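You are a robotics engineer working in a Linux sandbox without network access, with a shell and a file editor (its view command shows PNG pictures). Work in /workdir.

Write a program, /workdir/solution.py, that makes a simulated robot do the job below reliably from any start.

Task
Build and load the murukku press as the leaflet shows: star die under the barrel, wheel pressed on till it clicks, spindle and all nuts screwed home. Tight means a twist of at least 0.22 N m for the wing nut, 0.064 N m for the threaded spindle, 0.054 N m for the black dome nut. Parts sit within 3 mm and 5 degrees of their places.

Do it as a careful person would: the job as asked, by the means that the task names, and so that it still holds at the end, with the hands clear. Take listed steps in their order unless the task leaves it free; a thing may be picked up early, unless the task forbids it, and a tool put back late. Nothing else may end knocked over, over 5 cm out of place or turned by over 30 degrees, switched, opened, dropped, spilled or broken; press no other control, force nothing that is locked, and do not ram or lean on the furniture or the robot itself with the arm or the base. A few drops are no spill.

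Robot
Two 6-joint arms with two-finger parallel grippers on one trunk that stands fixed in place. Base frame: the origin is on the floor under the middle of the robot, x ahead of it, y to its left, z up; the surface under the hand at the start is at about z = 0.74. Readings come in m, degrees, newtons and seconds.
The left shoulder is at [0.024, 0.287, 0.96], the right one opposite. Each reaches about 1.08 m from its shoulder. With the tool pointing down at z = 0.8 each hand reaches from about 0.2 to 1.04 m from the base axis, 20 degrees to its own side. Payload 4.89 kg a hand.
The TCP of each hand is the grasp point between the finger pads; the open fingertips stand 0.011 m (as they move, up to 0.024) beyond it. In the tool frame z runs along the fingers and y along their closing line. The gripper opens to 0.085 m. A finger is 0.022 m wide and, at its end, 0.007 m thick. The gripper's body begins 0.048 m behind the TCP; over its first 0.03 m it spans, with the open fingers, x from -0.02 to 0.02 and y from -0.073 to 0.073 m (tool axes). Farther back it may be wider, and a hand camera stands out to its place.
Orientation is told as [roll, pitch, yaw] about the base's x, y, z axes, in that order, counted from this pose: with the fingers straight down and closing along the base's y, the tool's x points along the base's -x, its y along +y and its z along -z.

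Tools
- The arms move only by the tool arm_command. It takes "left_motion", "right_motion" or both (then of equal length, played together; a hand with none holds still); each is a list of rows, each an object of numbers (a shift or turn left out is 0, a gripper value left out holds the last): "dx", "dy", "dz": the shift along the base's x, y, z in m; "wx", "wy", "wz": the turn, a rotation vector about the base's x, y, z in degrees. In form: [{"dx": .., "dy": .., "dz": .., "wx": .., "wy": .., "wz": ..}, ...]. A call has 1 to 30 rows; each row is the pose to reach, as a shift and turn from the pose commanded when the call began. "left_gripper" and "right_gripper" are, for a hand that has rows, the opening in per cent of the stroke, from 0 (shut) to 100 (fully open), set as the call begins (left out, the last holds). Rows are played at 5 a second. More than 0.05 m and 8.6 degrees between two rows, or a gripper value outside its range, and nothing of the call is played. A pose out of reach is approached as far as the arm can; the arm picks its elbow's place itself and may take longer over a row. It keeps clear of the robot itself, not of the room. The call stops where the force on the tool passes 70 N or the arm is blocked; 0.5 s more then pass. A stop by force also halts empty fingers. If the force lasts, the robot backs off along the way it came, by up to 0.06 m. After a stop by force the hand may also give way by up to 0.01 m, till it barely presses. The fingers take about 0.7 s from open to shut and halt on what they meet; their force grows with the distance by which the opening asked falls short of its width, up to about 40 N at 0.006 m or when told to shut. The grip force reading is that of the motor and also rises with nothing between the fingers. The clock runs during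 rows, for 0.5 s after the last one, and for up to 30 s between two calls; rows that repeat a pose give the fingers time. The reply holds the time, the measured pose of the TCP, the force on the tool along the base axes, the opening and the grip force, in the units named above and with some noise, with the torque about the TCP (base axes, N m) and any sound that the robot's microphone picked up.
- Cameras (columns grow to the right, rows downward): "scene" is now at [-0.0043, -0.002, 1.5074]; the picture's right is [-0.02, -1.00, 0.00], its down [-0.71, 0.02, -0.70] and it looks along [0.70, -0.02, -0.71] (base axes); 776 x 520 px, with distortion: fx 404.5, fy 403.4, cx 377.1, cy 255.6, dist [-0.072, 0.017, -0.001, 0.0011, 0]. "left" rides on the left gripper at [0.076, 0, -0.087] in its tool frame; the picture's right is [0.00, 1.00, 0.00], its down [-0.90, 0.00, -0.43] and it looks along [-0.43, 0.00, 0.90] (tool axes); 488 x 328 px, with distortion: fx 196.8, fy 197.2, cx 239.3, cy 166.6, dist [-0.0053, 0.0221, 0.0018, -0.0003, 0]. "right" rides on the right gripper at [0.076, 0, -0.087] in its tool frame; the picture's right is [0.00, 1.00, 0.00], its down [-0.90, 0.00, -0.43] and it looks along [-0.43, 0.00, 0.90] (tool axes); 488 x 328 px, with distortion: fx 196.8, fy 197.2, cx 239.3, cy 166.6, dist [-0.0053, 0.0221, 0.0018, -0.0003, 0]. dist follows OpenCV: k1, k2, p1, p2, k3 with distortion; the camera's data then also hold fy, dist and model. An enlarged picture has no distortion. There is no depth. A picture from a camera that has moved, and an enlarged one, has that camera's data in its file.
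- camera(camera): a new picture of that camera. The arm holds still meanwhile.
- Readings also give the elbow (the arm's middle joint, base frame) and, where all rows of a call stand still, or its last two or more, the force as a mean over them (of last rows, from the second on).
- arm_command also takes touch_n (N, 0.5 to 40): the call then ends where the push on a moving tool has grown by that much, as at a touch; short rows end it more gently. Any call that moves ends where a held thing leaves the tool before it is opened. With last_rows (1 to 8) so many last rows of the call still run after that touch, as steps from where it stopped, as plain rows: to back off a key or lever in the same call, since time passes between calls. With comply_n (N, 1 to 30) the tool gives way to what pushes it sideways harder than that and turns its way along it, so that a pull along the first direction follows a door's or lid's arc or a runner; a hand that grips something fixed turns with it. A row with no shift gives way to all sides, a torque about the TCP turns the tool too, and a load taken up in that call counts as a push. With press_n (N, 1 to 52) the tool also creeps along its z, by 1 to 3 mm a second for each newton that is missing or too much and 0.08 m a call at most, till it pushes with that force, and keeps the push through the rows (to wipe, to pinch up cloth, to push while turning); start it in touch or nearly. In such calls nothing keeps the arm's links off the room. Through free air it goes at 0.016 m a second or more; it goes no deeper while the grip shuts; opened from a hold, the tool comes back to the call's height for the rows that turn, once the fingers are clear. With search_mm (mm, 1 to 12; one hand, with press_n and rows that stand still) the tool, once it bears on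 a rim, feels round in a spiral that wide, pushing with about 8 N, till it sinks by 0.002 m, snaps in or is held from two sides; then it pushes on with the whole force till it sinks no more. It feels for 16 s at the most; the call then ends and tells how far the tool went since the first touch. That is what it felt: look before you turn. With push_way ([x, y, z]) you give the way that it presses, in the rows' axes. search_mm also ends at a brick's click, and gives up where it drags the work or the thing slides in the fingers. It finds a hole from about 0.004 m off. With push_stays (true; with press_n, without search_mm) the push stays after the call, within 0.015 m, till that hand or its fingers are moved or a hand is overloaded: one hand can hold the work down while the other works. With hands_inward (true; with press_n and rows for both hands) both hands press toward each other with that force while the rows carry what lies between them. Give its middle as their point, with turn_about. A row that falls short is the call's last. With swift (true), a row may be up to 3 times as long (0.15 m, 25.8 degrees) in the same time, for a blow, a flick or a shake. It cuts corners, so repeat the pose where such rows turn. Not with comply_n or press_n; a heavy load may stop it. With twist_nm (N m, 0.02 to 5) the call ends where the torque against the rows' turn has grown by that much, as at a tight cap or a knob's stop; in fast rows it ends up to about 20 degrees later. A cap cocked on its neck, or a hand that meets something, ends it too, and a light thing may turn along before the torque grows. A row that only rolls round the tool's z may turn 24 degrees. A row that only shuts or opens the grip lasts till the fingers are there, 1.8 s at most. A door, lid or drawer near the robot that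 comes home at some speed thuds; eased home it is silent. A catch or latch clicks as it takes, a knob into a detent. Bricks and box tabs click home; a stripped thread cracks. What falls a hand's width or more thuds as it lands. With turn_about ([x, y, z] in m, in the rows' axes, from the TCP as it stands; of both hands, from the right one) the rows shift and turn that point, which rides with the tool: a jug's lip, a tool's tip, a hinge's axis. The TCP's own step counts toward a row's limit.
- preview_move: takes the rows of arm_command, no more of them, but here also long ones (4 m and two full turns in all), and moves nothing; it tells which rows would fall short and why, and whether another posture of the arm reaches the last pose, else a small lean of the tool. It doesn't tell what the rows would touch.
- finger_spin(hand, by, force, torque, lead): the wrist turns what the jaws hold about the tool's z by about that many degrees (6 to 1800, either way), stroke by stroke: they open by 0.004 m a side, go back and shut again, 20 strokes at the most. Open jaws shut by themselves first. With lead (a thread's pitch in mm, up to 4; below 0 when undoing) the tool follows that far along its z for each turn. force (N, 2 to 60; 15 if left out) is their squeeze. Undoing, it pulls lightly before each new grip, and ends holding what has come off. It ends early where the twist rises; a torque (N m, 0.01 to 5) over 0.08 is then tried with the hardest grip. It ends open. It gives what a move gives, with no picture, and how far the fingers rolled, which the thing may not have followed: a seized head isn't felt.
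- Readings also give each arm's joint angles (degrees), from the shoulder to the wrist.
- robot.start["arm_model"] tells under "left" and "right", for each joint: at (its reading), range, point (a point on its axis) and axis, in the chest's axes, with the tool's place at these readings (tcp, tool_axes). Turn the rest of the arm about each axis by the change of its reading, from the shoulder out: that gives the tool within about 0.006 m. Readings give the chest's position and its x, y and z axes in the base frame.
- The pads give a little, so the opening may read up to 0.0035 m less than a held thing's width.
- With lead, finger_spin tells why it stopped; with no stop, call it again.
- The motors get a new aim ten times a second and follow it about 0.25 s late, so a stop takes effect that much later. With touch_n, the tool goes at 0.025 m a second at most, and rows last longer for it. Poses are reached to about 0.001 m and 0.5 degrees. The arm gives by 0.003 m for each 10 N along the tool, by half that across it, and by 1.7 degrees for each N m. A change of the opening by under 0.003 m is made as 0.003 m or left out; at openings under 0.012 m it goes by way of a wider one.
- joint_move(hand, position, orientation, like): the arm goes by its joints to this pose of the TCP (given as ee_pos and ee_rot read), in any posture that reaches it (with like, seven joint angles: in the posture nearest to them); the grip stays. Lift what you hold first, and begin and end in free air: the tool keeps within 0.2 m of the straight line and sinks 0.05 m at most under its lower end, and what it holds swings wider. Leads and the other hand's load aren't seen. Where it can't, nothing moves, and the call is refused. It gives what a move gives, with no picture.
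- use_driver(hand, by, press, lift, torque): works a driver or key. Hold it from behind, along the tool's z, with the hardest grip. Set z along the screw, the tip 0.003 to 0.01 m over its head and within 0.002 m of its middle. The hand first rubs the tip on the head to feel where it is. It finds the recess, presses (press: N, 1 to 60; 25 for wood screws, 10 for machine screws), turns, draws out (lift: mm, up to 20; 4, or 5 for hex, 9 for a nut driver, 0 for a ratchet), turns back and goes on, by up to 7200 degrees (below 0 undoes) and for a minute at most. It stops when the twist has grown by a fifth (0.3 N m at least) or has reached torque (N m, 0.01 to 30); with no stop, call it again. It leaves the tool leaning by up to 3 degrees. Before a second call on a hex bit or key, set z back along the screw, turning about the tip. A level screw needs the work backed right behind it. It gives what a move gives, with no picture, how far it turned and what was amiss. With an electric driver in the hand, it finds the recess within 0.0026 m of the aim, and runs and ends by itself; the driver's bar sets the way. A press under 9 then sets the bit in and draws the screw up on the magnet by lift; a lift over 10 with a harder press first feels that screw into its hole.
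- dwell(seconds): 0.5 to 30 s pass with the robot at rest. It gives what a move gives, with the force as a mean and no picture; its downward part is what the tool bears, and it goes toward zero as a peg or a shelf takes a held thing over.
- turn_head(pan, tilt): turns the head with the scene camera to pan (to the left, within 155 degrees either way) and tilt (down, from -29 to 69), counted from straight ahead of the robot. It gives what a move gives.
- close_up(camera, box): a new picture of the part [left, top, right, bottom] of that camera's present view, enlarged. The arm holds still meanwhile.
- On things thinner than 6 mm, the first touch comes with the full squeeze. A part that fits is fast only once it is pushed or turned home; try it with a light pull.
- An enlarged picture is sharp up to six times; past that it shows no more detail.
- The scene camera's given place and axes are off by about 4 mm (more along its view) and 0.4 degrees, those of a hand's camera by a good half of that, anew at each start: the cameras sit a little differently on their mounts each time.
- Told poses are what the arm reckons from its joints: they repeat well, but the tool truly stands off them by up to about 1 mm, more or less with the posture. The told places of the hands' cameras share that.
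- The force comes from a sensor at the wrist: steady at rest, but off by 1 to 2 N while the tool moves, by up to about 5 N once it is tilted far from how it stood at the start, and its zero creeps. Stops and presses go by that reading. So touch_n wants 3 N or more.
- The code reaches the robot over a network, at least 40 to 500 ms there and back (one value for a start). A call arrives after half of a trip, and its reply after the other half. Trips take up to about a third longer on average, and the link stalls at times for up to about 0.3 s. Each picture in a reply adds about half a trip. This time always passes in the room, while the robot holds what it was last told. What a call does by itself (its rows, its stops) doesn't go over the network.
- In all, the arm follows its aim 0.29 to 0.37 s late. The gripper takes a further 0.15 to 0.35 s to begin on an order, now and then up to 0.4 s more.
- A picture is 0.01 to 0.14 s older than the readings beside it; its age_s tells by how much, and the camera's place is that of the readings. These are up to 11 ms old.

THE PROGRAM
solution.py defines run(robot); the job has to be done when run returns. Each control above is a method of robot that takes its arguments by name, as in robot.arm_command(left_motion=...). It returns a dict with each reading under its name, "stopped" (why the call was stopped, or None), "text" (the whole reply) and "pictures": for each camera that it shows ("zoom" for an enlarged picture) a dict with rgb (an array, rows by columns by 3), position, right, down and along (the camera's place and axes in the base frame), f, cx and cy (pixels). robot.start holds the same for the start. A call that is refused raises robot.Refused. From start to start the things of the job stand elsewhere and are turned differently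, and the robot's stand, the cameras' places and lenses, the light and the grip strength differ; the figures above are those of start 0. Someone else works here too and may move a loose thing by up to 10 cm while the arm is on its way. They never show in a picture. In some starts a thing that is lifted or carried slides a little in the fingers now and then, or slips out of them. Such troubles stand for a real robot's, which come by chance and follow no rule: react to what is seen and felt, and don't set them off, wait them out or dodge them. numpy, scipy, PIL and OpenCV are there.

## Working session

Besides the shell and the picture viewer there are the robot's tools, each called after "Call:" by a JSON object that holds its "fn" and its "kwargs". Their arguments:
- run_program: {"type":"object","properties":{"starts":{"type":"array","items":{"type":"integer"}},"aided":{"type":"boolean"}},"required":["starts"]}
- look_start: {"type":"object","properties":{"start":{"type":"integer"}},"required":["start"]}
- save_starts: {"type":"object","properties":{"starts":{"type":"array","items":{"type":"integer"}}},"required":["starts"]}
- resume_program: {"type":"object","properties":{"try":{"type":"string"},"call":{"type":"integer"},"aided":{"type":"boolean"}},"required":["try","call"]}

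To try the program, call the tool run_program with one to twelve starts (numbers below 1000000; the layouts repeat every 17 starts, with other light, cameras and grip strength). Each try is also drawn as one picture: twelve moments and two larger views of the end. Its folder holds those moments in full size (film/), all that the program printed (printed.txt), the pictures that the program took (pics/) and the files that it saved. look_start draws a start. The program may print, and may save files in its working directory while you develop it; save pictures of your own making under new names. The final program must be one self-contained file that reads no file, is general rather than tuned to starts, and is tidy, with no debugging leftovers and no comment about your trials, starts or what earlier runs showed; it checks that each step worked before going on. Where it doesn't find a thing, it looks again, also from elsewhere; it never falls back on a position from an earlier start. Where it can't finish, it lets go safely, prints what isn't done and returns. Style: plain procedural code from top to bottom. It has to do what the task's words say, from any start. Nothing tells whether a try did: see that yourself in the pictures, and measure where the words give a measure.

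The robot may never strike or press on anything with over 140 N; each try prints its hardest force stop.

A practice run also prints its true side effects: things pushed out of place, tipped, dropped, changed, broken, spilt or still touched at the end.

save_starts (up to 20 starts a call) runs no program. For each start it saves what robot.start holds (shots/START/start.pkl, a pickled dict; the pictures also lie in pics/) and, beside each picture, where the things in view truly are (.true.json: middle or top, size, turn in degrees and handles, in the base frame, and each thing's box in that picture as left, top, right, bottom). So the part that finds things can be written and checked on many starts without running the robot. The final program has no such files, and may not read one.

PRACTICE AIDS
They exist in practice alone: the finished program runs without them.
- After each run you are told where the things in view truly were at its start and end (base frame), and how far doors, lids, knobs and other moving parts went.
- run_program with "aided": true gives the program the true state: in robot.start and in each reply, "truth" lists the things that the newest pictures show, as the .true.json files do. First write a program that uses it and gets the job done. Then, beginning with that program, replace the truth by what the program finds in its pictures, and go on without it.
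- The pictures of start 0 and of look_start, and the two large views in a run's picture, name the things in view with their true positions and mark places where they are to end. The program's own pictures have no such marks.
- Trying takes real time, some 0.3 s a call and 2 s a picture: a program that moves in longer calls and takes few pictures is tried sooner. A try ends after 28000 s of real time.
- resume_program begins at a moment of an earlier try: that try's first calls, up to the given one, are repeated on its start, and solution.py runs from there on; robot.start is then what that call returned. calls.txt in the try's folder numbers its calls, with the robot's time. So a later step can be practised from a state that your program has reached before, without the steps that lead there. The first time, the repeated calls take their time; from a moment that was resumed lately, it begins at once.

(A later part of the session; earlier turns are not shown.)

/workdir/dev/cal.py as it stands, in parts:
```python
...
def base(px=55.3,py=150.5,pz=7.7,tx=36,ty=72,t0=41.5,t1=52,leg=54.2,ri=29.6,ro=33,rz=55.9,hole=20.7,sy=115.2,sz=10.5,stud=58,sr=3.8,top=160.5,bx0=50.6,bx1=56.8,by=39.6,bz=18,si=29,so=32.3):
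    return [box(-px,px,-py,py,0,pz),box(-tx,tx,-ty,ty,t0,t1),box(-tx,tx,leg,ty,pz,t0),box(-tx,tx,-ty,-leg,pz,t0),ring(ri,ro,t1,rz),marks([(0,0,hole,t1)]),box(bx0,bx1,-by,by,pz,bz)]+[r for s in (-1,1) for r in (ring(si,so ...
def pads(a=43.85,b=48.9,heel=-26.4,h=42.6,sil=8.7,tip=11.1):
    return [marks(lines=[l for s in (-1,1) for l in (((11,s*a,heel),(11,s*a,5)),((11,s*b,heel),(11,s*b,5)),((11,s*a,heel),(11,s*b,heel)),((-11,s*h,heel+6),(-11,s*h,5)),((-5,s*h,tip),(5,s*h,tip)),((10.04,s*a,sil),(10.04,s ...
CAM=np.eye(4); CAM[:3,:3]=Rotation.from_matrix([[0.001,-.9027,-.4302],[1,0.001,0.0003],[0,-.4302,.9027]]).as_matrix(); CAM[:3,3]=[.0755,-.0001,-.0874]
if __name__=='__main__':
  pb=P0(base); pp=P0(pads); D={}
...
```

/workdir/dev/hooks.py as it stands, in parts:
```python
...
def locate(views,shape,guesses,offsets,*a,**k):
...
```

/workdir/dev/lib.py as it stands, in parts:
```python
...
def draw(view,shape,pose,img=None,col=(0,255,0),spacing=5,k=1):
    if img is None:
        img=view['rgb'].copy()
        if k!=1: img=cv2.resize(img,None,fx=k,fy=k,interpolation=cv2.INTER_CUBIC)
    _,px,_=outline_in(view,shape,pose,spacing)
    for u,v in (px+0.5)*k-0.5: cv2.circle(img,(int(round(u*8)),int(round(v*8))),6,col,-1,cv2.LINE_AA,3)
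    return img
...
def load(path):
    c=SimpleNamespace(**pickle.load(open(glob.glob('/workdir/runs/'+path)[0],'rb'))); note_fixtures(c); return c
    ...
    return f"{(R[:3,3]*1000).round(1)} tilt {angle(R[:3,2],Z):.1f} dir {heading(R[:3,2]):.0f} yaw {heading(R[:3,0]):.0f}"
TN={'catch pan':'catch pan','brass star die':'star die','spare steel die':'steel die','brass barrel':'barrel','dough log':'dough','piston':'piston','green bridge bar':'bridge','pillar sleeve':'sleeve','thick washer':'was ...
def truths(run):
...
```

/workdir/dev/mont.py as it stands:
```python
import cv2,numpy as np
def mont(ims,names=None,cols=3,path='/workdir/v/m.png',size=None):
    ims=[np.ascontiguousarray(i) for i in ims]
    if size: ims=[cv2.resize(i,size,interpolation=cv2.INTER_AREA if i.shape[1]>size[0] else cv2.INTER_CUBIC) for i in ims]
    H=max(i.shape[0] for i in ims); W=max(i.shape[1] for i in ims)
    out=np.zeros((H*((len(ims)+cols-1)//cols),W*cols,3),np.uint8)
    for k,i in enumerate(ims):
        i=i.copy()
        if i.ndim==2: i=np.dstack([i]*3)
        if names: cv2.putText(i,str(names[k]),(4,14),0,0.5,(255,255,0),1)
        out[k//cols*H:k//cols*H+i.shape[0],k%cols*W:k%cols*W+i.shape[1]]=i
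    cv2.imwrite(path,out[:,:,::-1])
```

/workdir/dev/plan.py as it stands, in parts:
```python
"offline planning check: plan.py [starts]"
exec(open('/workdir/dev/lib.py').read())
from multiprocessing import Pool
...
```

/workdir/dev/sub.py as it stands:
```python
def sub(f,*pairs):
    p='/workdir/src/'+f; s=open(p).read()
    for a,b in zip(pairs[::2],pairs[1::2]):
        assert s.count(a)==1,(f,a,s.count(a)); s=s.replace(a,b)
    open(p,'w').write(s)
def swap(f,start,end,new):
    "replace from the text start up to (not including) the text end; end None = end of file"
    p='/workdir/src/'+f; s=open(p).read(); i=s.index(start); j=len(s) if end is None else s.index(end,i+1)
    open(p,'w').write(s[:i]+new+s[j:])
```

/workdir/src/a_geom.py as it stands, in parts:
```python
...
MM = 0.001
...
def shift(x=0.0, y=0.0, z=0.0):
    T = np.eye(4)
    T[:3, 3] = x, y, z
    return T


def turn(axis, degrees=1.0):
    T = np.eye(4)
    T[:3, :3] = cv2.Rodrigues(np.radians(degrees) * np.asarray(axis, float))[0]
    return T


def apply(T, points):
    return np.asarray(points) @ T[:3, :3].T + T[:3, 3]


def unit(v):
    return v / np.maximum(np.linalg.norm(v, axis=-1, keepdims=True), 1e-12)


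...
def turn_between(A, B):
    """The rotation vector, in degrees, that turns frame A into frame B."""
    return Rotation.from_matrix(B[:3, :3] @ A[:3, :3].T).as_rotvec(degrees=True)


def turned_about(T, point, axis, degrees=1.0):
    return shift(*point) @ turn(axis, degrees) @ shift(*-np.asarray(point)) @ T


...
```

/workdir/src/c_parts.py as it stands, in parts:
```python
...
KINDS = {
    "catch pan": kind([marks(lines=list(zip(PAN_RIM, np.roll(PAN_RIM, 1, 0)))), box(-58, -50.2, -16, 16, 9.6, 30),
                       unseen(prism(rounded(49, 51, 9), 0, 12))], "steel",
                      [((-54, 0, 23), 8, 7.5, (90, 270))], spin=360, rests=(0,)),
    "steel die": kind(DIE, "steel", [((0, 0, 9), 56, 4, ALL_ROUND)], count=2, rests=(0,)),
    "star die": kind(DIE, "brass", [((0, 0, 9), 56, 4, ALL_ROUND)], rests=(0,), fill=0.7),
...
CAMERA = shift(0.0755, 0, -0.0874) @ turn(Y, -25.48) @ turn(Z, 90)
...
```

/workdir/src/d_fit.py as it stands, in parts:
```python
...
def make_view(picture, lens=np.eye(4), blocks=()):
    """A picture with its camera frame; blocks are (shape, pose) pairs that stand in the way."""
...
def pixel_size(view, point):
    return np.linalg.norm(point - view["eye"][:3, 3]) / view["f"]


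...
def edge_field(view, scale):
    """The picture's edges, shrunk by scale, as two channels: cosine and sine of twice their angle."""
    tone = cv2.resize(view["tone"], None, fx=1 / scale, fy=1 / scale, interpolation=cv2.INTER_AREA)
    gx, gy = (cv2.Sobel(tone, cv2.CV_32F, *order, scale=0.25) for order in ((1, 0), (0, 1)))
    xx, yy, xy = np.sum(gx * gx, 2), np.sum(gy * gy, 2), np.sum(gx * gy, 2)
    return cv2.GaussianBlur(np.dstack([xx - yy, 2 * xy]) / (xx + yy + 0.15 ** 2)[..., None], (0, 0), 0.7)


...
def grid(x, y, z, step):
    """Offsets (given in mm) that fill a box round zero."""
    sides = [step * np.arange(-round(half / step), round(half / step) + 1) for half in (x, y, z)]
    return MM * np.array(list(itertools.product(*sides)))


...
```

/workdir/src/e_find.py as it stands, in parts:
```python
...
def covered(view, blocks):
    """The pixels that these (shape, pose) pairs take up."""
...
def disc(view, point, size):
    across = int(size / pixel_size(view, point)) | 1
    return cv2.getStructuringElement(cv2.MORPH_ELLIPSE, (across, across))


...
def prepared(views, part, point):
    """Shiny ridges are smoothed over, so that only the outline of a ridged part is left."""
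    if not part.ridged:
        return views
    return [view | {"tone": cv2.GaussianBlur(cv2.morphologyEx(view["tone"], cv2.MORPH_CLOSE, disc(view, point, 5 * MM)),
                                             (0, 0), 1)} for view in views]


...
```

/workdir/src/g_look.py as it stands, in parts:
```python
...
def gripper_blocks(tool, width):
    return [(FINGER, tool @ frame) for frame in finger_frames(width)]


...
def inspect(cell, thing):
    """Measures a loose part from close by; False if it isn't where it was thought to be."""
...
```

```bash
cd /workdir; ls runs/026_start3 | grep -v jpg; ls runs/026_start3/*in_fingers* ; grep -h "slid" runs/*/log.txt | cut -c1-100 | head -70; cat /tmp/plan.txt | tail -n +12
```

```text
calls.txt
film
film.png
log.txt
moves.txt
pics
printed.txt
solution.py
state_0449_nut.pkl
state_0551_spindle.pkl
state_0609_wheel.pkl
state_0623_domeover.pkl
state_0742_dome.pkl
runs/026_start3/fit_0412_001_in_fingers_wingnut.jpg
runs/026_start3/fit_0459_006_in_fingers_spindle.jpg
runs/026_start3/fit_0464_007_in_fingers_spindle.jpg
runs/026_start3/fit_0505_011_in_fingers_spindle.jpg
runs/026_start3/fit_0508_012_in_fingers_spindle.jpg
runs/026_start3/fit_0561_016_in_fingers_wheel.jpg
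runs/026_start3/fit_0592_022_in_fingers_wheel.jpg
runs/026_start3/fit_0595_023_in_fingers_wheel.jpg
runs/026_start3/fit_0618_027_in_fingers_domenut.jpg
runs/026_start3/fit_0622_028_in_fingers_domenut.jpg
[185|380s] slid 0.22 [-0.61  0.17  1.3 ] [-0.05  0.62  0.01]
[206|417s] slid 0.31 [-0.18  0.58  1.31] [-0.29  0.44 -0.02]
[228|462s] slid 0.51 [-1.01  0.21  0.81] [ 0.14 -0.28  0.06]
[250|514s] slid 0.25 [-0.94 -0.02  1.8 ] [-0.1  -0.44  0.01]
[271|548s] slid 0.15 [-1.49  0.08  1.95] [ 0.1  -0.53 -0.01]
[293|593s] slid 0.66 [-1.91  0.05  0.95] [-0.2  -0.49  0.23]
[294|617s] slid 0.70 [-1.55 -0.01  0.29] [-0.29  0.13 -0.09]
[311|652s] slid 0.11 [ 0.32 -0.01  0.13] [0.12 1.3  0.05]
[44|88s] slid 0.71 [-1.62  0.16  0.18] [0.2  1.12 0.14]
[70|148s] slid 0.13 [-0.3   0.11  0.28] [-0.05 -0.11  0.01]
[93|200s] slid 0.42 [-0.7   0.27  0.15] [-0.44 -0.68  0.  ]
[113|238s] slid 0.24 [ 0.24 -0.18 -0.07] [-0.03 -0.17 -0.  ]
[133|273s] slid 0.64 [ 0.01 -0.24 -1.02] [ 0.08  0.36 -0.  ]
[172|334s] slid 0.39 [-0.46 -0.05  0.06] [ 0.73 -0.33 -0.5 ]
[188|360s] slid 0.20 [ 0.05 -0.14 -0.4 ] [ 0.01 -0.01  0.01]
[209|390s] slid 0.16 [-0.1  -0.05 -0.01] [ 0.15  0.39 -0.  ]
[231|427s] slid 0.17 [-0.33  0.15 -0.02] [-0.26 -0.28  0.  ]
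[252|463s] slid 0.25 [-0.2   0.5  -0.01] [-0.37 -0.39  0.  ]
[274|506s] slid 0.27 [-0.34  0.01  0.04] [ 0.14 -0.14 -0.09]
[296|549s] slid 0.11 [ 0.11 -0.1  -0.05] [-0.04 -0.33 -0.  ]
[316|579s] slid 0.09 [-0.13 -0.08  0.07] [ 0.2  -0.72 -0.  ]
[345|628s] slid 0.91 [-2.54  0.16  0.85] [ 0.13 -2.1  -0.1 ]
[363|664s] slid 0.18 [ 0.43 -0.15 -0.14] [ 0.2   0.69 -0.02]
[379|688s] slid 0.33 [-0.24  0.25 -0.01] [-0.03  0.54 -0.03]
[409|750s] slid 0.44 [-0.85 -0.03 -0.01] [ 0.13 -0.36  0.4 ]
[44|103s] slid 0.16 [ 0.15 -0.1  -0.24] [-0.22  0.27 -0.1 ]
[60|131s] slid 0.24 [-0.34  0.21  0.47] [-0.45 -0.18  0.07]
[76|159s] slid 0.26 [0.2  0.04 0.1 ] [ 0.02 -0.23  0.16]
[92|187s] slid 0.84 [-1.87 -0.05  1.15] [-0.01 -0.61  0.04]
[108|215s] slid 0.31 [-0.09  0.38  0.74] [-0.43  0.58 -0.3 ]
[124|244s] slid 0.70 [-0.27 -0.03  1.5 ] [ 0.04 -0.51  0.33]
[140|272s] slid 0.15 [-0.21  0.03  0.19] [ 0.12 -0.08  0.15]
[156|300s] slid 0.47 [-0.11  0.37  0.94] [-0.06 -0.25  0.21]
[172|328s] slid 0.75 [ 1.44  0.09 -1.36] [-0.37  0.3  -0.12]
[188|356s] slid 0.45 [-0.09  0.27  1.01] [-0.4  -0.11  0.02]
[204|384s] slid 0.33 [-0.33 -0.01  0.73] [ 0.19 -0.06  0.12]
[220|412s] slid 0.51 [ 0.59  0.27 -1.01] [-0.02  0.81  0.17]
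[44|84s] slid 0.85 [-1.72 -0.14  0.49] [-0.28 -0.96 -0.11]
[62|122s] slid 0.69 [-1.1   0.25  0.43] [-0.25 -0.14  0.25]
[80|159s] slid 0.58 [ 1.24  0.27 -0.52] [-0.32  0.37  0.15]
[98|196s] slid 0.58 [ 0.34  0.14 -1.4 ] [-0.18  1.01 -0.23]
[116|233s] slid 0.22 [ 0.23 -0.01  0.09] [ 0.03  0.09 -0.06]
[134|270s] slid 0.43 [ 0.52  0.03 -0.92] [-0.43  0.08 -0.15]
[152|307s] slid 0.58 [-1.01 -0.2   1.67] [-0.13 -1.09 -0.15]
[170|344s] slid 0.70 [ 1.19 -0.07  0.22] [-0.06  0.44  0.39]
[188|381s] slid 0.88 [ 1.25  0.17 -2.  ] [-0.48 -0.81 -0.12]
[206|418s] slid 0.57 [-0.13  0.01  1.13] [ 0.26  0.05 -0.02]
[224|455s] slid 0.84 [-1.44  0.16  0.7 ] [-0.53 -0.09 -0.17]
[242|491s] slid 0.23 [-0.34 -0.14  0.05] [ 0.   -0.08 -0.07]
[412|758s] slid 0.73 [-1.89 -0.35 -0.32] [-0.22 -0.45  0.08]
[462|906s] slid 0.36 [-0.33  1.02  0.04] [-0.66  0.    0.24]
[469|913s] slid 0.59 [-0.42  1.14 -0.12] [-0.77  0.38  0.3 ]
[412|758s] slid 0.72 [-1.89 -0.37 -0.32] [-0.09 -0.6   0.06]
[463|921s] slid 0.29 [-0.17  0.65 -0.1 ] [-0.4   0.05  0.14]
[527|1201s] slid 0.32 [-0.01 -0.36  0.05] [-0.12 -0.19 -0.33]
[412|758s] slid 0.74 [-1.91 -0.41 -0.28] [-0.13 -0.38  0.1 ]
[465|911s] slid 0.44 [0.23 0.74 0.17] [-0.49 -0.3   0.18]
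[412|758s] slid 0.72 [-1.89 -0.38 -0.36] [ 0.06 -0.55  0.24]
[464|908s] slid 0.81 [ 1.89 -0.4  -0.03] [ 0.24 -0.94 -0.08]
[508|989s] slid 0.40 [-0.97 -0.83  0.18] [ 0.56 -0.48 -0.16]
[595|1218s] slid 0.16 [ 0.02 -0.09  0.2 ] [-0.12 -0.26  0.06]
[622|1272s] slid 1.08 [-2.1   0.27 -0.45] [ 0.24 -1.    0.01]
```

```bash
cd /workdir; for r in runs/01[4-9]* runs/02*; do n=$(ls $r/*in_fingers* 2>/dev/null | wc -l); echo $r $n $(ls $r/pics 2>/dev/null | wc -l) $(ls $r/rec.pkl 2>/dev/null); done; ls runs/018_start3/pics | sed -n 40,50p; ls runs/018_start3/*in_fingers* | head -5; cat runs/018_start3/pics/$(ls runs/018_start3/pics | grep json | sed -n 25p); sed -n 40,48p runs/018_start3/calls.txt | cut -c1-150
```

```text
runs/014_start0 0 122
runs/015_start0 1 10 runs/015_start0/rec.pkl
runs/016_start0 12 88 runs/016_start0/rec.pkl
runs/017_start0 4 26 runs/017_start0/rec.pkl
runs/018_start3 35 300
runs/018_start5 24 166
runs/018_start7 24 166
runs/019_start3 0 14
runs/020_start3 0 6
runs/021_start3 0 26
runs/022_start3 4 22
runs/023_start3 5 90
runs/024_start11 0 94 runs/024_start11/rec.pkl
runs/024_start12 0 104 runs/024_start12/rec.pkl
runs/024_start13 0 102 runs/024_start13/rec.pkl
runs/024_start14 0 98 runs/024_start14/rec.pkl
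runs/024_start15 0 98 runs/024_start15/rec.pkl
runs/024_start16 0 102 runs/024_start16/rec.pkl
runs/024_start6 0 104 runs/024_start6/rec.pkl
runs/024_start9 0 94 runs/024_start9/rec.pkl
runs/025_start3 3 16
runs/026_start3 10 98
029_zoom.png
031_zoom.json
031_zoom.png
035_zoom.json
035_zoom.png
038_zoom.json
038_zoom.png
040_zoom.json
040_zoom.png
043_zoom.json
043_zoom.png
runs/018_start3/fit_0041_010_in_fingers_catchpan.jpg
runs/018_start3/fit_0044_011_in_fingers_catchpan.jpg
runs/018_start3/fit_0067_015_in_fingers_die.jpg
runs/018_start3/fit_0070_016_in_fingers_die.jpg
runs/018_start3/fit_0090_020_in_fingers_die.jpg
{"position": [0.4485, 0.3497, 0.941], "right": [-0.0056, 1.0, 0.0009], "down": [0.815, 0.0041, 0.5794], "along": [0.5794, 0.004, -0.815], "f": 495.0, "cx": 242.1, "cy": 142.9, "age_s": 0.046}40 80.9 s arm_command
41 80.9 s close_up
42 82.8 s arm_command
43 88.0 s arm_command
44 88.0 s close_up
45 92.2 s arm_command
46 93.6 s arm_command
47 94.8 s arm_command
48 96.5 s arm_command
```

```bash
cd /workdir; ls runs/026_start3/pics | head -8; grep -n "in_fingers" runs/018_start3/log.txt | head -4 | cut -c1-200; grep -n "plan " runs/018_start3/log.txt | head -3 | cut -c1-200; head -c 700 runs/018_start3/moves.txt; ls runs/018_start3/*.pkl; cat /tmp/plan.txt | tail -n +12
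```

```text
458_zoom.json
458_zoom.png
495_zoom.json
495_zoom.png
497_zoom.json
497_zoom.png
499_zoom.json
499_zoom.png
31:[41|81s]  locate in_fingers catch pan [-166.   346.6   -2.4] tilt 1.8 dir -160 yaw -92 share 0.78 moved 1.7mm 1.2deg 0.0s
32:[44|88s]  locate in_fingers catch pan [-97.9   1.7  20.2] tilt 0.3 dir -151 yaw -0 share 0.77 moved 2.8mm 0.3deg 0.1s
46:[67|142s]  locate in_fingers die [-115.   -97.2   -0.6] tilt 0.3 dir 130 yaw -44 share 0.55 moved 1.1mm 0.3deg 0.0s
47:[70|148s]  locate in_fingers die [   0.6 -115.2   45. ] tilt 0.2 dir 138 yaw -45 share 0.54 moved 1.4mm 0.3deg 0.0s
27:[36|73s] plan left 0.18 [-164.8  400.5   40. ] tilt 179.6 dir -23 yaw 178 -> [-62.    0.   48.6] tilt 180.0 dir -3 yaw -90
42:[61|123s] plan left 0.63 [-116.2  -97.2   25.3] tilt 179.9 dir 122 yaw 136 -> [   0.  -115.5   33.3] tilt 180.0 dir -3 yaw 135
56:[84|173s] plan left 0.68 [-160.3   35.6   25.4] tilt 179.8 dir 63 yaw 137 -> [  0.  115.5  33.3] tilt 180.0 dir -3 yaw -135
3 [{"left_motion": [{"dx": -0.02032558139534879, "dy": 0.024846511627906964, "dz": 0.005683720930232505, "wx": -1.2416584834288163e-15, "wy": 2.0961808332211923e-14, "wz": 1.987846675914698e-16}, {"dx": -0.04065116279069769, "dy": 0.049693023255813984, "dz": 0.011367441860465233, "wx": -6.66028294341537e-16, "wy": 4.625431643963704e-15, "wz": -7.740114309368441e-16}, {"dx": -0.06097674418604648, "dy": 0.07453953488372095, "dz": 0.017051162790697738, "wx": -6.846468588879333e-16, "wy": 3.210632734346099e-15, "wz": 0.0}, {"dx": -0.08130232558139538, "dy": 0.09938604651162791, "dz": 0.022734883720930243, "wx": -3.846926356434522e-15, "wy": 1.4285872367339843e-14, "wz": -1.5005107588412299e-15},runs/018_start3/state_0032_ready.pkl
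runs/018_start3/state_0056_catchpan.pkl
runs/018_start3/state_0080_steeldie.pkl
runs/018_start3/state_0101_steeldie.pkl
runs/018_start3/state_0121_stardie.pkl
runs/018_start3/state_0142_barrel.pkl
runs/018_start3/state_0197_dough.pkl
runs/018_start3/state_0218_piston.pkl
runs/018_start3/state_0240_sleeve.pkl
runs/018_start3/state_0261_sleeve.pkl
runs/018_start3/state_0283_bridge.pkl
runs/018_start3/state_0304_washer.pkl
runs/018_start3/state_0325_washer.pkl
runs/018_start3/state_0410_nutover.pkl
```

```bash
cd /workdir; cat > dev/pairs.py <<'E'
exec(open('/workdir/dev/lib.py').read())
import re,os
from PIL import Image
def pic(run,n):
    j=json.load(open(f'runs/{run}/pics/{n:03d}_zoom.json')); j['rgb']=np.array(Image.open(f'runs/{run}/pics/{n:03d}_zoom.png').convert('RGB')); return j
def pairs(run,off=0):
    st=sorted(glob.glob(f'runs/{run}/state_*.pkl'))[0]; c=SimpleNamespace(**pickle.load(open(st,'rb'))); last=None; hand='left'; w=0
    for l in open(f'runs/{run}/log.txt'):
        m=re.search(r'> arm ([lr]) .* w ([\d.]+)',l)
        if m: hand={'l':'left','r':'right'}[m[1]]; w=float(m[2])*MM
        m=re.match(r'\[(\d+)\|.*locate in_fingers (.*?) \[(.*?)\] tilt (\S+) dir (\S+) yaw (\S+)',l)
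        if m:
            n=int(m[1])+off; name=m[2].replace('die','steel die') if m[2]=='die' else m[2]
            p=np.array(m[3].split(),float); tilt,d,yaw=map(float,m.groups()[3:6])
            z=(turn(Z,d)@turn(Y,tilt))[:3,2]; h=turn(Z,yaw)[:3,0]; side=np.cross(Z,h); x=unit(np.cross(side,z)); x*=np.sign(x@h)
            T=shift(*p*MM); T[:3,:3]=np.c_[x,np.cross(z,x),z]
            v=make_view(pic(run,n),c.lens[hand]); tool=v['eye']@inverse(CAMERA@c.lens[hand]); v['blocks']=gripper_blocks(tool,w)
            prev=last; last=(name,v,c.base@T,tool,n)
        if ' slid ' in l and prev and prev[0]==last[0]: yield prev,last,l
def offset(before,after,shape,pose,point):
    scale=max(0.3*MM/pixel_size(before,point),1)
    mask=cv2.dilate(covered(before,[(shape,pose)]),disc(before,point,2*MM))>cv2.dilate(covered(before,before['blocks']),disc(before,point,3*MM))
    k=after['f']/before['f']; M=np.c_[np.eye(2)*k,after['centre']-k*before['centre']]
    after=after|{'tone':cv2.warpAffine(after['tone'],M,before['rgb'].shape[1::-1],flags=cv2.WARP_INVERSE_MAP|cv2.INTER_LINEAR,borderMode=cv2.BORDER_REPLICATE)}
    a,b=edge_field(before,scale),edge_field(after,scale)
    a*=cv2.resize(mask.astype(np.float32),a.shape[1::-1])[...,None]
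    R=15; s=cv2.matchTemplate(np.pad(b,((R,R),(R,R),(0,0))),a,cv2.TM_CCORR)/np.sum(a*a)
    i=np.unravel_index(s.argmax(),s.shape)
    return (np.array(i[::-1])-R)*scale*pixel_size(before,point)/MM,s.max(),s[R,R]
if __name__=='__main__':
  for run,off in (('018_start3',0),('018_start5',0),('018_start7',0),('026_start3',int(sys.argv[1]) if len(sys.argv)>1 else 0)):
    for A,B,l in pairs(run,off):
        o,m,z=offset(A[1],B[1],KINDS[A[0]].shape,A[2],A[3][:3,3])
        print(run,A[0],A[4],o.round(1),f'{m:.2f} {z:.2f}',l.split('slid')[1].strip()[:28])
E
ls runs/026_start3/pics | grep png | tr '\n' ' '; OMP_NUM_THREADS=1 python3 dev/pairs.py 2>&1 | tail -50
```

```text
458_zoom.png 495_zoom.png 497_zoom.png 499_zoom.png 501_zoom.png 505_zoom.png 508_zoom.png 513_zoom.png 547_zoom.png 549_zoom.png 552_zoom.png 556_zoom.png 559_zoom.png 602_zoom.png 604_zoom.png 607_zoom.png 609_zoom.png 611_zoom.png 614_zoom.png 620_zoom.png 622_zoom.png 626_zoom.png 627_zoom.png 629_zoom.png 630_zoom.png 633_zoom.png 634_zoom.png 636_zoom.png 637_zoom.png 639_zoom.png 641_zoom.png 643_zoom.png 646_zoom.png 649_zoom.png 661_zoom.png 663_zoom.png 666_zoom.png 668_zoom.png 670_zoom.png 673_zoom.png 677_zoom.png 680_zoom.png 693_zoom.png 716_zoom.png 739_zoom.png 761_zoom.png 784_zoom.png 799_zoom.png 801_zoom.png Traceback (most recent call last):
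  File "/workdir/dev/pairs.py", line 32, in <module>
    for A,B,l in pairs(run,off):
                 ~~~~~^^^^^^^^^
  File "/workdir/dev/pairs.py", line 17, in pairs
    v=make_view(pic(run,n),c.lens[hand]); tool=v['eye']@inverse(CAMERA@c.lens[hand]); v['blocks']=gripper_blocks(tool,w)
                ~~~^^^^^^^
  File "/workdir/dev/pairs.py", line 5, in pic
    j=json.load(open(f'runs/{run}/pics/{n:03d}_zoom.json')); j['rgb']=np.array(Image.open(f'runs/{run}/pics/{n:03d}_zoom.png').convert('RGB')); return j
                ~~~~^^^^^^^^^^^^^^^^^^^^^^^^^^^^^^^^^^^^^^
FileNotFoundError: [Errno 2] No such file or directory: 'runs/018_start3/pics/041_zoom.json'
```

```bash
cd /workdir; ls runs/018_start3/pics | grep png | sed -n 20,40p | tr '\n' ' '; echo; grep -n close_up runs/018_start3/calls.txt | sed -n 18,40p | cut -d' ' -f1 | tr '\n' ' '; echo; grep -c close_up runs/018_start3/calls.txt; ls runs/018_start3/pics | grep -c zoom.png; grep -c close_up runs/026_start3/calls.txt; head -3 runs/026_start3/calls.txt; ls runs/026_start3/pics | grep -c zoom.png; grep close_up runs/026_start3/calls.txt | cut -d' ' -f1 | tr '\n' ' '
```

```text
029_zoom.png 031_zoom.png 035_zoom.png 038_zoom.png 040_zoom.png 043_zoom.png 045_zoom.png 049_zoom.png 053_zoom.png 066_zoom.png 068_zoom.png 072_zoom.png 074_zoom.png 078_zoom.png 082_zoom.png 086_zoom.png 095_zoom.png 097_zoom.png 100_zoom.png 102_zoom.png 106_zoom.png 
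32:32 34:34 36:36 38:38 41:41 44:44 54:54 56:56 59:59 61:61 64:64 67:67 70:70 78:78 80:80 82:82 84:84 87:87 90:90 93:93 99:99 101:101 103:103 
145
145
194
1 0.1 s close_up
2 0.1 s close_up
3 3.3 s arm_command
49
1 2 4 5 8 10 12 13 15 16 19 20 22 23 25 27 30 32 34 36 38 41 44 54 56 59 61 64 67 70 78 80 82 84 87 90 93 99 101 103 105 107 110 113 119 121 123 125 127 130 133 140 142 144 146 148 149 151 152 155 156 158 159 162 164 166 169 172 178 180 182 185 188 195 197 199 201 203 206 209 216 218 221 223 225 228 231 238 240 242 244 246 249 252 259 261 264 266 268 271 274 281 283 286 288 290 293 296 302 304 306 308 310 313 316 323 325 327 329 331 333 335 337 339 342 345 353 355 357 360 363 369 371 373 376 379 385 387 390 393 398 400 403 406 409 412 447 449 451 453 456 459 464 497 499 502 505 508 549 551 554 556 558 561 567 569 572 573 575 576 579 580 582 583 585 587 589 592 595 607 609 611 613 615 618 622 625 638 660 682 704 726 740 742 
```

```bash
cd /workdir; python3 - <<'E'
exec(open('/workdir/dev/sub.py').read())
s=open('dev/pairs.py').read()
s=s.replace("""    j=json.load(open(f'runs/{run}/pics/{n:03d}_zoom.json')); j['rgb']=np.array(Image.open(f'runs/{run}/pics/{n:03d}_zoom.png').convert('RGB')); return j""",
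"""    calls=[int(l.split()[0]) for l in open(f'runs/{run}/calls.txt') if 'close_up' in l]; files=sorted(glob.glob(f'runs/{run}/pics/*_zoom.png'),key=lambda f:int(os.path.basename(f).split('_')[0]))
    f=files[calls.index(n)-len(calls)]
    j=json.load(open(f[:-3]+'json')); j['rgb']=np.array(Image.open(f).convert('RGB')); return j""")
open('dev/pairs.py','w').write(s)
E
OMP_NUM_THREADS=1 python3 dev/pairs.py 2>&1 | tail -50
```

```text
018_start3 catch pan 41 [0. 0.] 0.75 0.75 0.71 [-1.62  0.16  0.18] [0.
018_start3 steel die 67 [0. 0.] 0.87 0.87 0.13 [-0.3   0.11  0.28] [-0
018_start3 steel die 90 [0. 0.] 0.78 0.78 0.42 [-0.7   0.27  0.15] [-0
018_start3 steel die 110 [0. 0.] 0.69 0.69 0.24 [ 0.24 -0.18 -0.07] [-0
018_start3 barrel 130 [0. 0.] 0.88 0.88 0.64 [ 0.01 -0.24 -1.02] [ 0
018_start3 dough 169 [0. 0.] 0.73 0.73 0.39 [-0.46 -0.05  0.06] [ 0
018_start3 dough 185 [0. 0.] 0.67 0.67 0.20 [ 0.05 -0.14 -0.4 ] [ 0
018_start3 piston 206 [0. 0.] 0.93 0.93 0.16 [-0.1  -0.05 -0.01] [ 0
018_start3 sleeve 228 [0. 0.] 0.80 0.80 0.17 [-0.33  0.15 -0.02] [-0
018_start3 sleeve 249 [0. 0.] 0.73 0.73 0.25 [-0.2   0.5  -0.01] [-0
018_start3 bridge 271 [0. 0.] 0.82 0.82 0.27 [-0.34  0.01  0.04] [ 0
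018_start3 washer 293 [0. 0.] 0.67 0.67 0.11 [ 0.11 -0.1  -0.05] [-0
018_start3 washer 313 [0. 0.] 0.64 0.64 0.09 [-0.13 -0.08  0.07] [ 0
018_start3 wing nut 342 [0. 0.] 0.76 0.76 0.91 [-2.54  0.16  0.85] [ 0
018_start3 wing nut 360 [0. 0.] 0.96 0.96 0.18 [ 0.43 -0.15 -0.14] [ 0
018_start3 wing nut 376 [0. 0.] 0.96 0.96 0.33 [-0.24  0.25 -0.01] [-0
018_start3 wing nut 406 [0. 0.] 0.73 0.73 0.44 [-0.85 -0.03 -0.01] [ 0
018_start5 catch pan 41 [0. 0.] 0.94 0.94 0.16 [ 0.15 -0.1  -0.24] [-0
018_start5 catch pan 57 [0. 0.] 0.99 0.99 0.24 [-0.34  0.21  0.47] [-0
018_start5 catch pan 73 [0. 0.] 0.97 0.97 0.26 [0.2  0.04 0.1 ] [ 0.02
018_start5 catch pan 89 [0. 0.] 0.97 0.97 0.84 [-1.87 -0.05  1.15] [-0
018_start5 catch pan 105 [0. 0.] 0.97 0.97 0.31 [-0.09  0.38  0.74] [-0
018_start5 catch pan 121 [0. 0.] 0.98 0.98 0.70 [-0.27 -0.03  1.5 ] [ 0
018_start5 catch pan 137 [0. 0.] 0.98 0.98 0.15 [-0.21  0.03  0.19] [ 0
018_start5 catch pan 153 [0. 0.] 0.95 0.95 0.47 [-0.11  0.37  0.94] [-0
018_start5 catch pan 169 [0. 0.] 1.01 1.01 0.75 [ 1.44  0.09 -1.36] [-0
018_start5 catch pan 185 [0. 0.] 0.97 0.97 0.45 [-0.09  0.27  1.01] [-0
018_start5 catch pan 201 [0. 0.] 0.97 0.97 0.33 [-0.33 -0.01  0.73] [ 0
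018_start5 catch pan 217 [0. 0.] 0.99 0.99 0.51 [ 0.59  0.27 -1.01] [-0
018_start7 catch pan 41 [-0.4  0.4] 0.83 0.80 0.85 [-1.72 -0.14  0.49] [-0
018_start7 catch pan 59 [0. 0.] 0.97 0.97 0.69 [-1.1   0.25  0.43] [-0
018_start7 catch pan 77 [0. 0.] 0.97 0.97 0.58 [ 1.24  0.27 -0.52] [-0
018_start7 catch pan 95 [0. 0.] 0.97 0.97 0.58 [ 0.34  0.14 -1.4 ] [-0
018_start7 catch pan 113 [0. 0.] 0.97 0.97 0.22 [ 0.23 -0.01  0.09] [ 0
018_start7 catch pan 131 [0. 0.] 0.95 0.95 0.43 [ 0.52  0.03 -0.92] [-0
018_start7 catch pan 149 [0. 0.] 0.97 0.97 0.58 [-1.01 -0.2   1.67] [-0
018_start7 catch pan 167 [0. 0.] 0.93 0.93 0.70 [ 1.19 -0.07  0.22] [-0
018_start7 catch pan 185 [0. 0.] 0.98 0.98 0.88 [ 1.25  0.17 -2.  ] [-0
018_start7 catch pan 203 [0. 0.] 0.95 0.95 0.57 [-0.13  0.01  1.13] [ 0
018_start7 catch pan 221 [0. 0.] 0.97 0.97 0.84 [-1.44  0.16  0.7 ] [-0
018_start7 catch pan 239 [0. 0.] 0.95 0.95 0.23 [-0.34 -0.14  0.05] [ 0
026_start3 spindle 459 [ 0.  -2.6] 0.32 0.20 0.81 [ 1.89 -0.4  -0.03] [ 0
026_start3 spindle 505 [0. 0.] 0.46 0.46 0.40 [-0.97 -0.83  0.18] [ 0
026_start3 wheel 592 [0. 0.] 0.77 0.77 0.16 [ 0.02 -0.09  0.2 ] [-0
026_start3 dome nut 618 [0. 0.] 0.68 0.68 1.08 [-2.1   0.27 -0.45] [ 0
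```

```bash
cd /workdir; cat > /tmp/d2.py <<'E'
__name__='x'
exec(open('/workdir/dev/pairs.py').read())
ims=[]
for A,B,l in list(pairs('026_start3'))[:2]:
    a,b=A[1],B[1]; k=b['f']/a['f']; M=np.c_[np.eye(2)*k,b['centre']-k*a['centre']]
    w=cv2.warpAffine(b['rgb'],M,a['rgb'].shape[1::-1],flags=cv2.WARP_INVERSE_MAP|cv2.INTER_LINEAR)
    g=lambda x: cv2.cvtColor(x,cv2.COLOR_RGB2GRAY)
    o=np.dstack([g(a['rgb']),g(w),g(w)])
    ims.append(np.hstack([cv2.resize(x[20:310,130:360],None,fx=2,fy=2,interpolation=cv2.INTER_CUBIC) for x in (a['rgb'],w,o)]))
cv2.imwrite('v/m.png',np.vstack(ims)[:,:,::-1])
E
OMP_NUM_THREADS=1 python3 /tmp/d2.py; W=220 dev/lg 026_start3 | sed -n 37,62p
```

```text
[449|869s] True
[453|874s] locate inspect spindle [ 6.5 -330.5 6.4] tilt 83.6 dir -172 yaw -82 share 0.52 moved 58.9mm 79.9deg 4.3s
[453|874s] locate inspect spindle [ 6.4 -330.5 4.8] tilt 82.7 dir -172 yaw -82 share 0.52 moved 0.1mm 0.0deg 0.1s
[453|874s] plan right 2.55 [ -72. -342. 27.] tilt 122.3 dir 8 yaw 8 -> [ -6. -10.4 220.5] tilt 155.0 dir 60 yaw -120
[455|886s] > arm r 1 {} [-109.3 -346.8 51.4] [ 0.3 57.5 -171.5] F [-1.2 -0.3 1.2] T [0.05 0. 0.05] w 39.2 0.1 
[456|887s] locate pick spindle [ 5.4 -331.3 4.8] tilt 82.7 dir -172 yaw -82 share 0.53 moved 1.3mm 0.2deg 0.0s
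[457|887s] > arm r 12 {'touch_n': 5} [ -73.3 -343.2 27.1] [ 0.3 57.5 -171.5] F [-1.7 0.5 1.6] T [-0.05 0.02 -0.07] w 39.2 0.1 
[458|890s] > arm r 1 {'gripper': 0.0} [ -73.5 -342.2 27.2] [ 0.5 58. -171.3] F [-1.2 0. 1.7] T [-0.01 0. -0.01] w 25.5 32.8 
[459|891s] locate in_fingers spindle [ 6.7 -331.1 4.3] tilt 83.7 dir -172 yaw -82 share 0.36 moved 1.8mm 0.6deg 0.0s
[464|908s] locate in_fingers spindle [-24.5 -1. 167.5] tilt 0.3 dir -107 yaw -130 share 0.32 moved 2.2mm 0.4deg 0.0s
[464|908s] slid 0.81 [ 1.89 -0.4 -0.03] [ 0.24 -0.94 -0.08]
[464|908s] base off [-0.97 -0.47 0. ]
[466|911s] > arm r 7 {'touch_n': 4} [ 6.2 -5.9 243.5] [ 0.4 -24.6 139.7] F [ 1.2 -1.1 0.7] T [ 0.13 0.24 -0.03] w 25.5 33.0 stopped in row 4 (right hand): TOUCH
[467|912s] > arm r 4 {'touch_n': 4} [ 6.2 -6. 243.5] [ 0.3 -24.5 139.7] F [ 1.5 -1.1 0.9] T [ 0.13 0.2 -0.03] w 25.5 33.0 stopped in row 2 (right hand): TOUCH
[469|914s] > arm r 5 {'touch_n': 4} [ 8. -7.3 243.4] [ 0.3 -24.5 139.7] F [ 2.4 -1.1 1.2] T [ 0.11 0.31 -0.01] w 25.5 32.4 stopped in row 3 (right hand): TOUCH
[471|917s] > arm r 5 {'touch_n': 4} [ 4.6 -5. 243.6] [ 0.4 -24.5 139.7] F [ 2.1 -1. 1.2] T [ 0.08 0.26 -0.01] w 25.5 32.4 stopped in row 3 (right hand): TOUCH
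[473|920s] > arm r 5 {'touch_n': 4} [ 4.2 -7. 243.7] [ 0.4 -24.6 139.7] F [ 1.7 -1.3 1.4] T [ 0.13 0.28 -0.02] w 25.5 33.2 stopped in row 3 (right hand): TOUCH
[475|922s] > arm r 5 {'touch_n': 4} [ 7.6 -4.8 243.6] [ 0. -24.1 139.8] F [ 2.2 -0.8 1.1] T [0.06 0.23 0.02] w 25.5 33.0 stopped in row 3 (right hand): TOUCH
[477|925s] > arm r 5 {'touch_n': 4} [ 9.9 -8.9 243.2] [ 0.2 -24.4 139.7] F [ 2.1 -1.4 1.5] T [ 0.13 0.26 -0.02] w 25.5 32.6 stopped in row 3 (right hand): TOUCH
[479|928s] > arm r 5 {'touch_n': 4} [ 2.8 -3.2 243.6] [ 0.5 -24.7 139.6] F [ 1.7 -1.4 0.6] T [ 0.14 0.22 -0.04] w 25.5 33.3 stopped in row 3 (right hand): TOUCH
[481|930s] > arm r 5 {'touch_n': 4} [ 7.6 -9.8 243.3] [ 0.2 -24.4 140.3] F [ 1.6 -0.3 1.2] T [0. 0.16 0. ] w 25.5 32.2 stopped in row 3 (right hand): TOUCH
[483|933s] > arm r 5 {'touch_n': 4} [ 2.4 -4.7 243.7] [ 0.3 -24.4 139.5] F [ 1.9 -1.8 1.6] T [ 0.17 0.2 -0.06] w 25.5 32.0 stopped in row 3 (right hand): TOUCH
[485|936s] > arm r 5 {'touch_n': 4} [ 5.1 -2.9 243.7] [ 0.3 -24.5 139.5] F [ 2.2 -0.7 1.5] T [0.03 0.25 0. ] w 25.5 32.7 stopped in row 3 (right hand): TOUCH
[487|938s] > arm r 5 {'touch_n': 4} [ 9.6 -6.5 243.4] [ 0.3 -24.5 139.5] F [ 1.8 -1.2 0.5] T [ 0.14 0.29 -0.01] w 25.5 32.9 stopped in row 3 (right hand): TOUCH
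[487|939s] TROUBLE the spindle doesn't go in
[491|946s] > arm r 15 {'touch_n': 4} [-180.2 216.8 27.7] [ 0.7 59. 140.2] F [-1. -0.3 1.5] T [ 0.1 -0.03 0.12] w 25.5 33.0 stopped in row 13 (right hand): TOUCH
```

View /workdir/v/m.png

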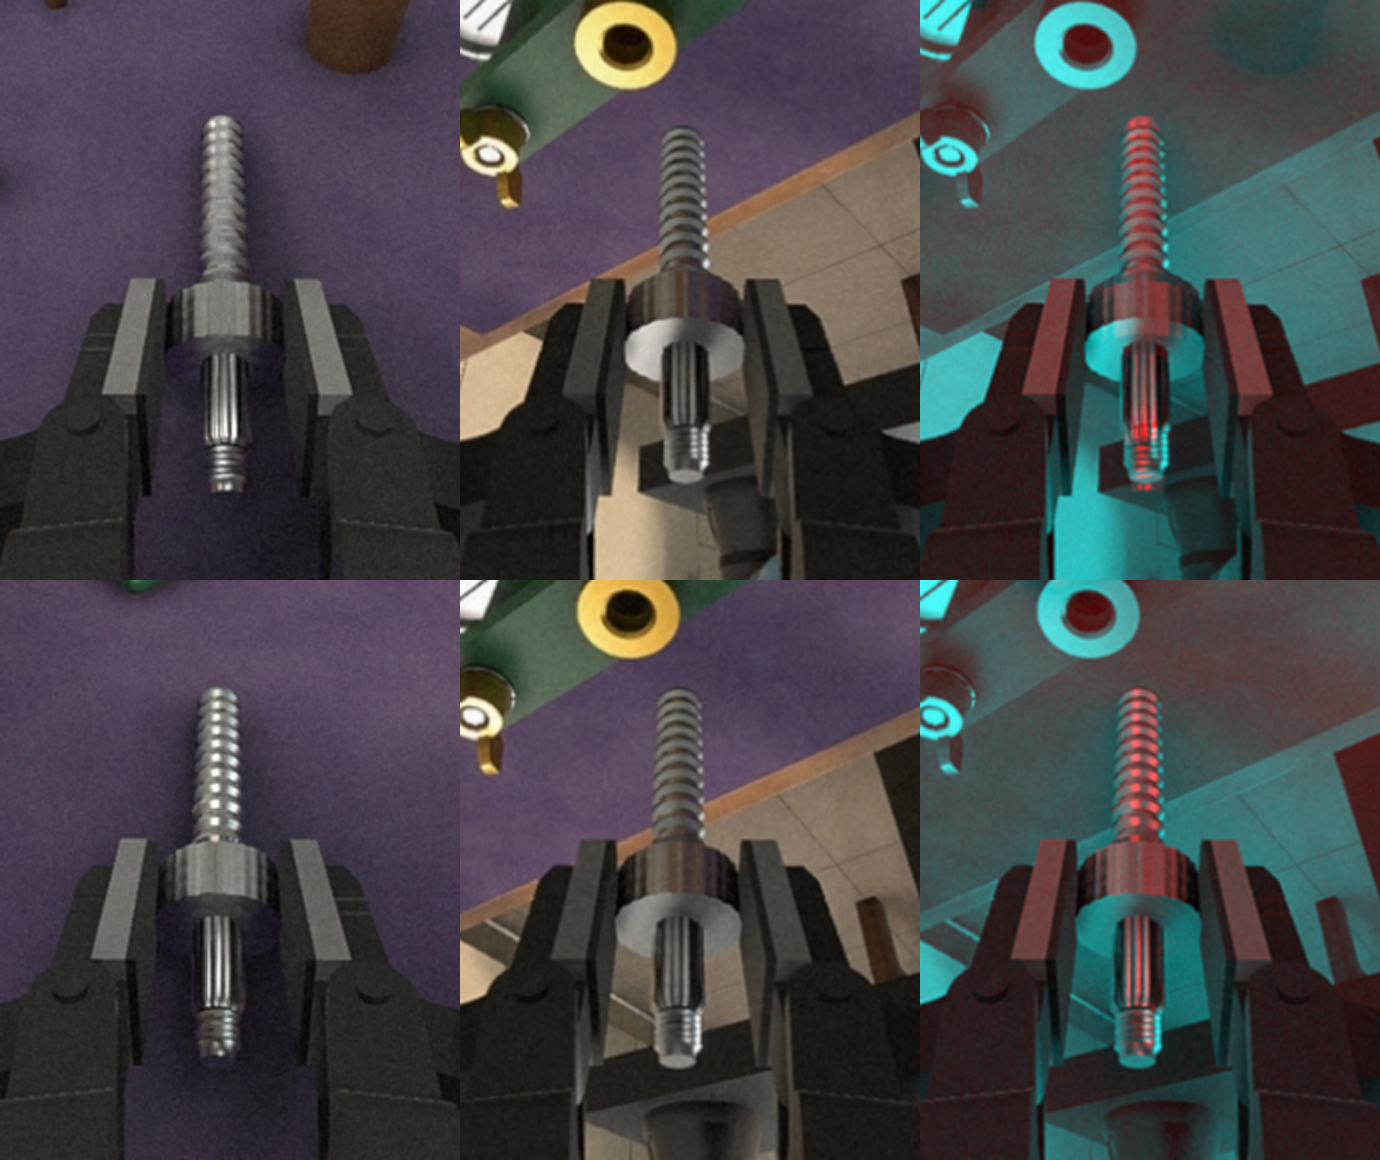

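```bash
cd /workdir; cat > /tmp/d2.py <<'E'
__name__='x'
exec(open('/workdir/dev/pairs.py').read())
ims=[]
for A,B,l in list(pairs('026_start3'))[:2]+list(pairs('026_start3'))[3:]:
    part=KINDS[A[0]]; out=[]; row=[]
    g=inverse(A[3])@A[2]
    for (name,v,T,tool,n),sw in ((A,[0]),(B,range(-24,25,3))):
      for smooth_ in (1,):
        views=prepared([v],part,tool[:3,3]); pads=inverse(g)@shift(z=19*MM)
        guesses=[tool@turned_about(g,(0,0,19*MM),Y,a) for a in sw]
        pose,sc,share=locate(views,part.shape,guesses,grid(6,0,4,0.5)@tool[:3,:3].T,0.5*MM,4,(1.5,0.5,0.7,1,2,1),pads)
        d=inverse(tool)@pose; print(name,round(sc),round(share,2),(apply(d,pads[:3,3])*1000).round(1),(d[:3,3]*1000).round(1),turn_between(g,d).round(1))
        row.append(draw(v,part.shape,pose,k=2,spacing=3)[40:620,260:720])
    ims.append(np.hstack(row))
cv2.imwrite('v/m.png',np.hstack(ims[:2])[:,:,::-1])
E
OMP_NUM_THREADS=1 python3 /tmp/d2.py;  cat /tmp/plan.txt | tail -n +12
```

```text
spindle -11 0.37 [-2.3  0.1 22.4] [21.5  0.3 84.6] [ 0.1  0.5 -0.1]
spindle -5 0.39 [ 0.1  0.2 22.9] [13.5  1.  88.1] [-0.4 -8.8  0. ]
spindle -11 0.37 [-1.8 -0.  22.5] [16.8  1.1 86.2] [-0.2  1.1  0.1]
spindle -38 0.29 [-6.3  0.5 14.8] [-16.6   1.4  80.3] [ -0.2 -24.2  -0.2]
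dome nut 21 0.49 [-2.5  0.  22.7] [-4.7  0.4 33.5] [ 0.4 -0.5 -0. ]
dome nut 12 0.46 [-5.2  0.1 22.4] [-4.   0.4 33.3] [ 0.4 17.4 -0.1]
```

```bash
cd /workdir; cat /tmp/plan.txt | tail -n +12; python3 - <<'E'
exec(open('/workdir/dev/sub.py').read())
import inspect
print(inspect.getsource(sub) if False else open('/workdir/dev/sub.py').read())
E
```

```text
def sub(f,*pairs):
    p='/workdir/src/'+f; s=open(p).read()
    for a,b in zip(pairs[::2],pairs[1::2]):
        assert s.count(a)==1,(f,a,s.count(a)); s=s.replace(a,b)
    open(p,'w').write(s)
def swap(f,start,end,new):
    "replace from the text start up to (not including) the text end; end None = end of file"
    p='/workdir/src/'+f; s=open(p).read(); i=s.index(start); j=len(s) if end is None else s.index(end,i+1)
    open(p,'w').write(s[:i]+new+s[j:])
```

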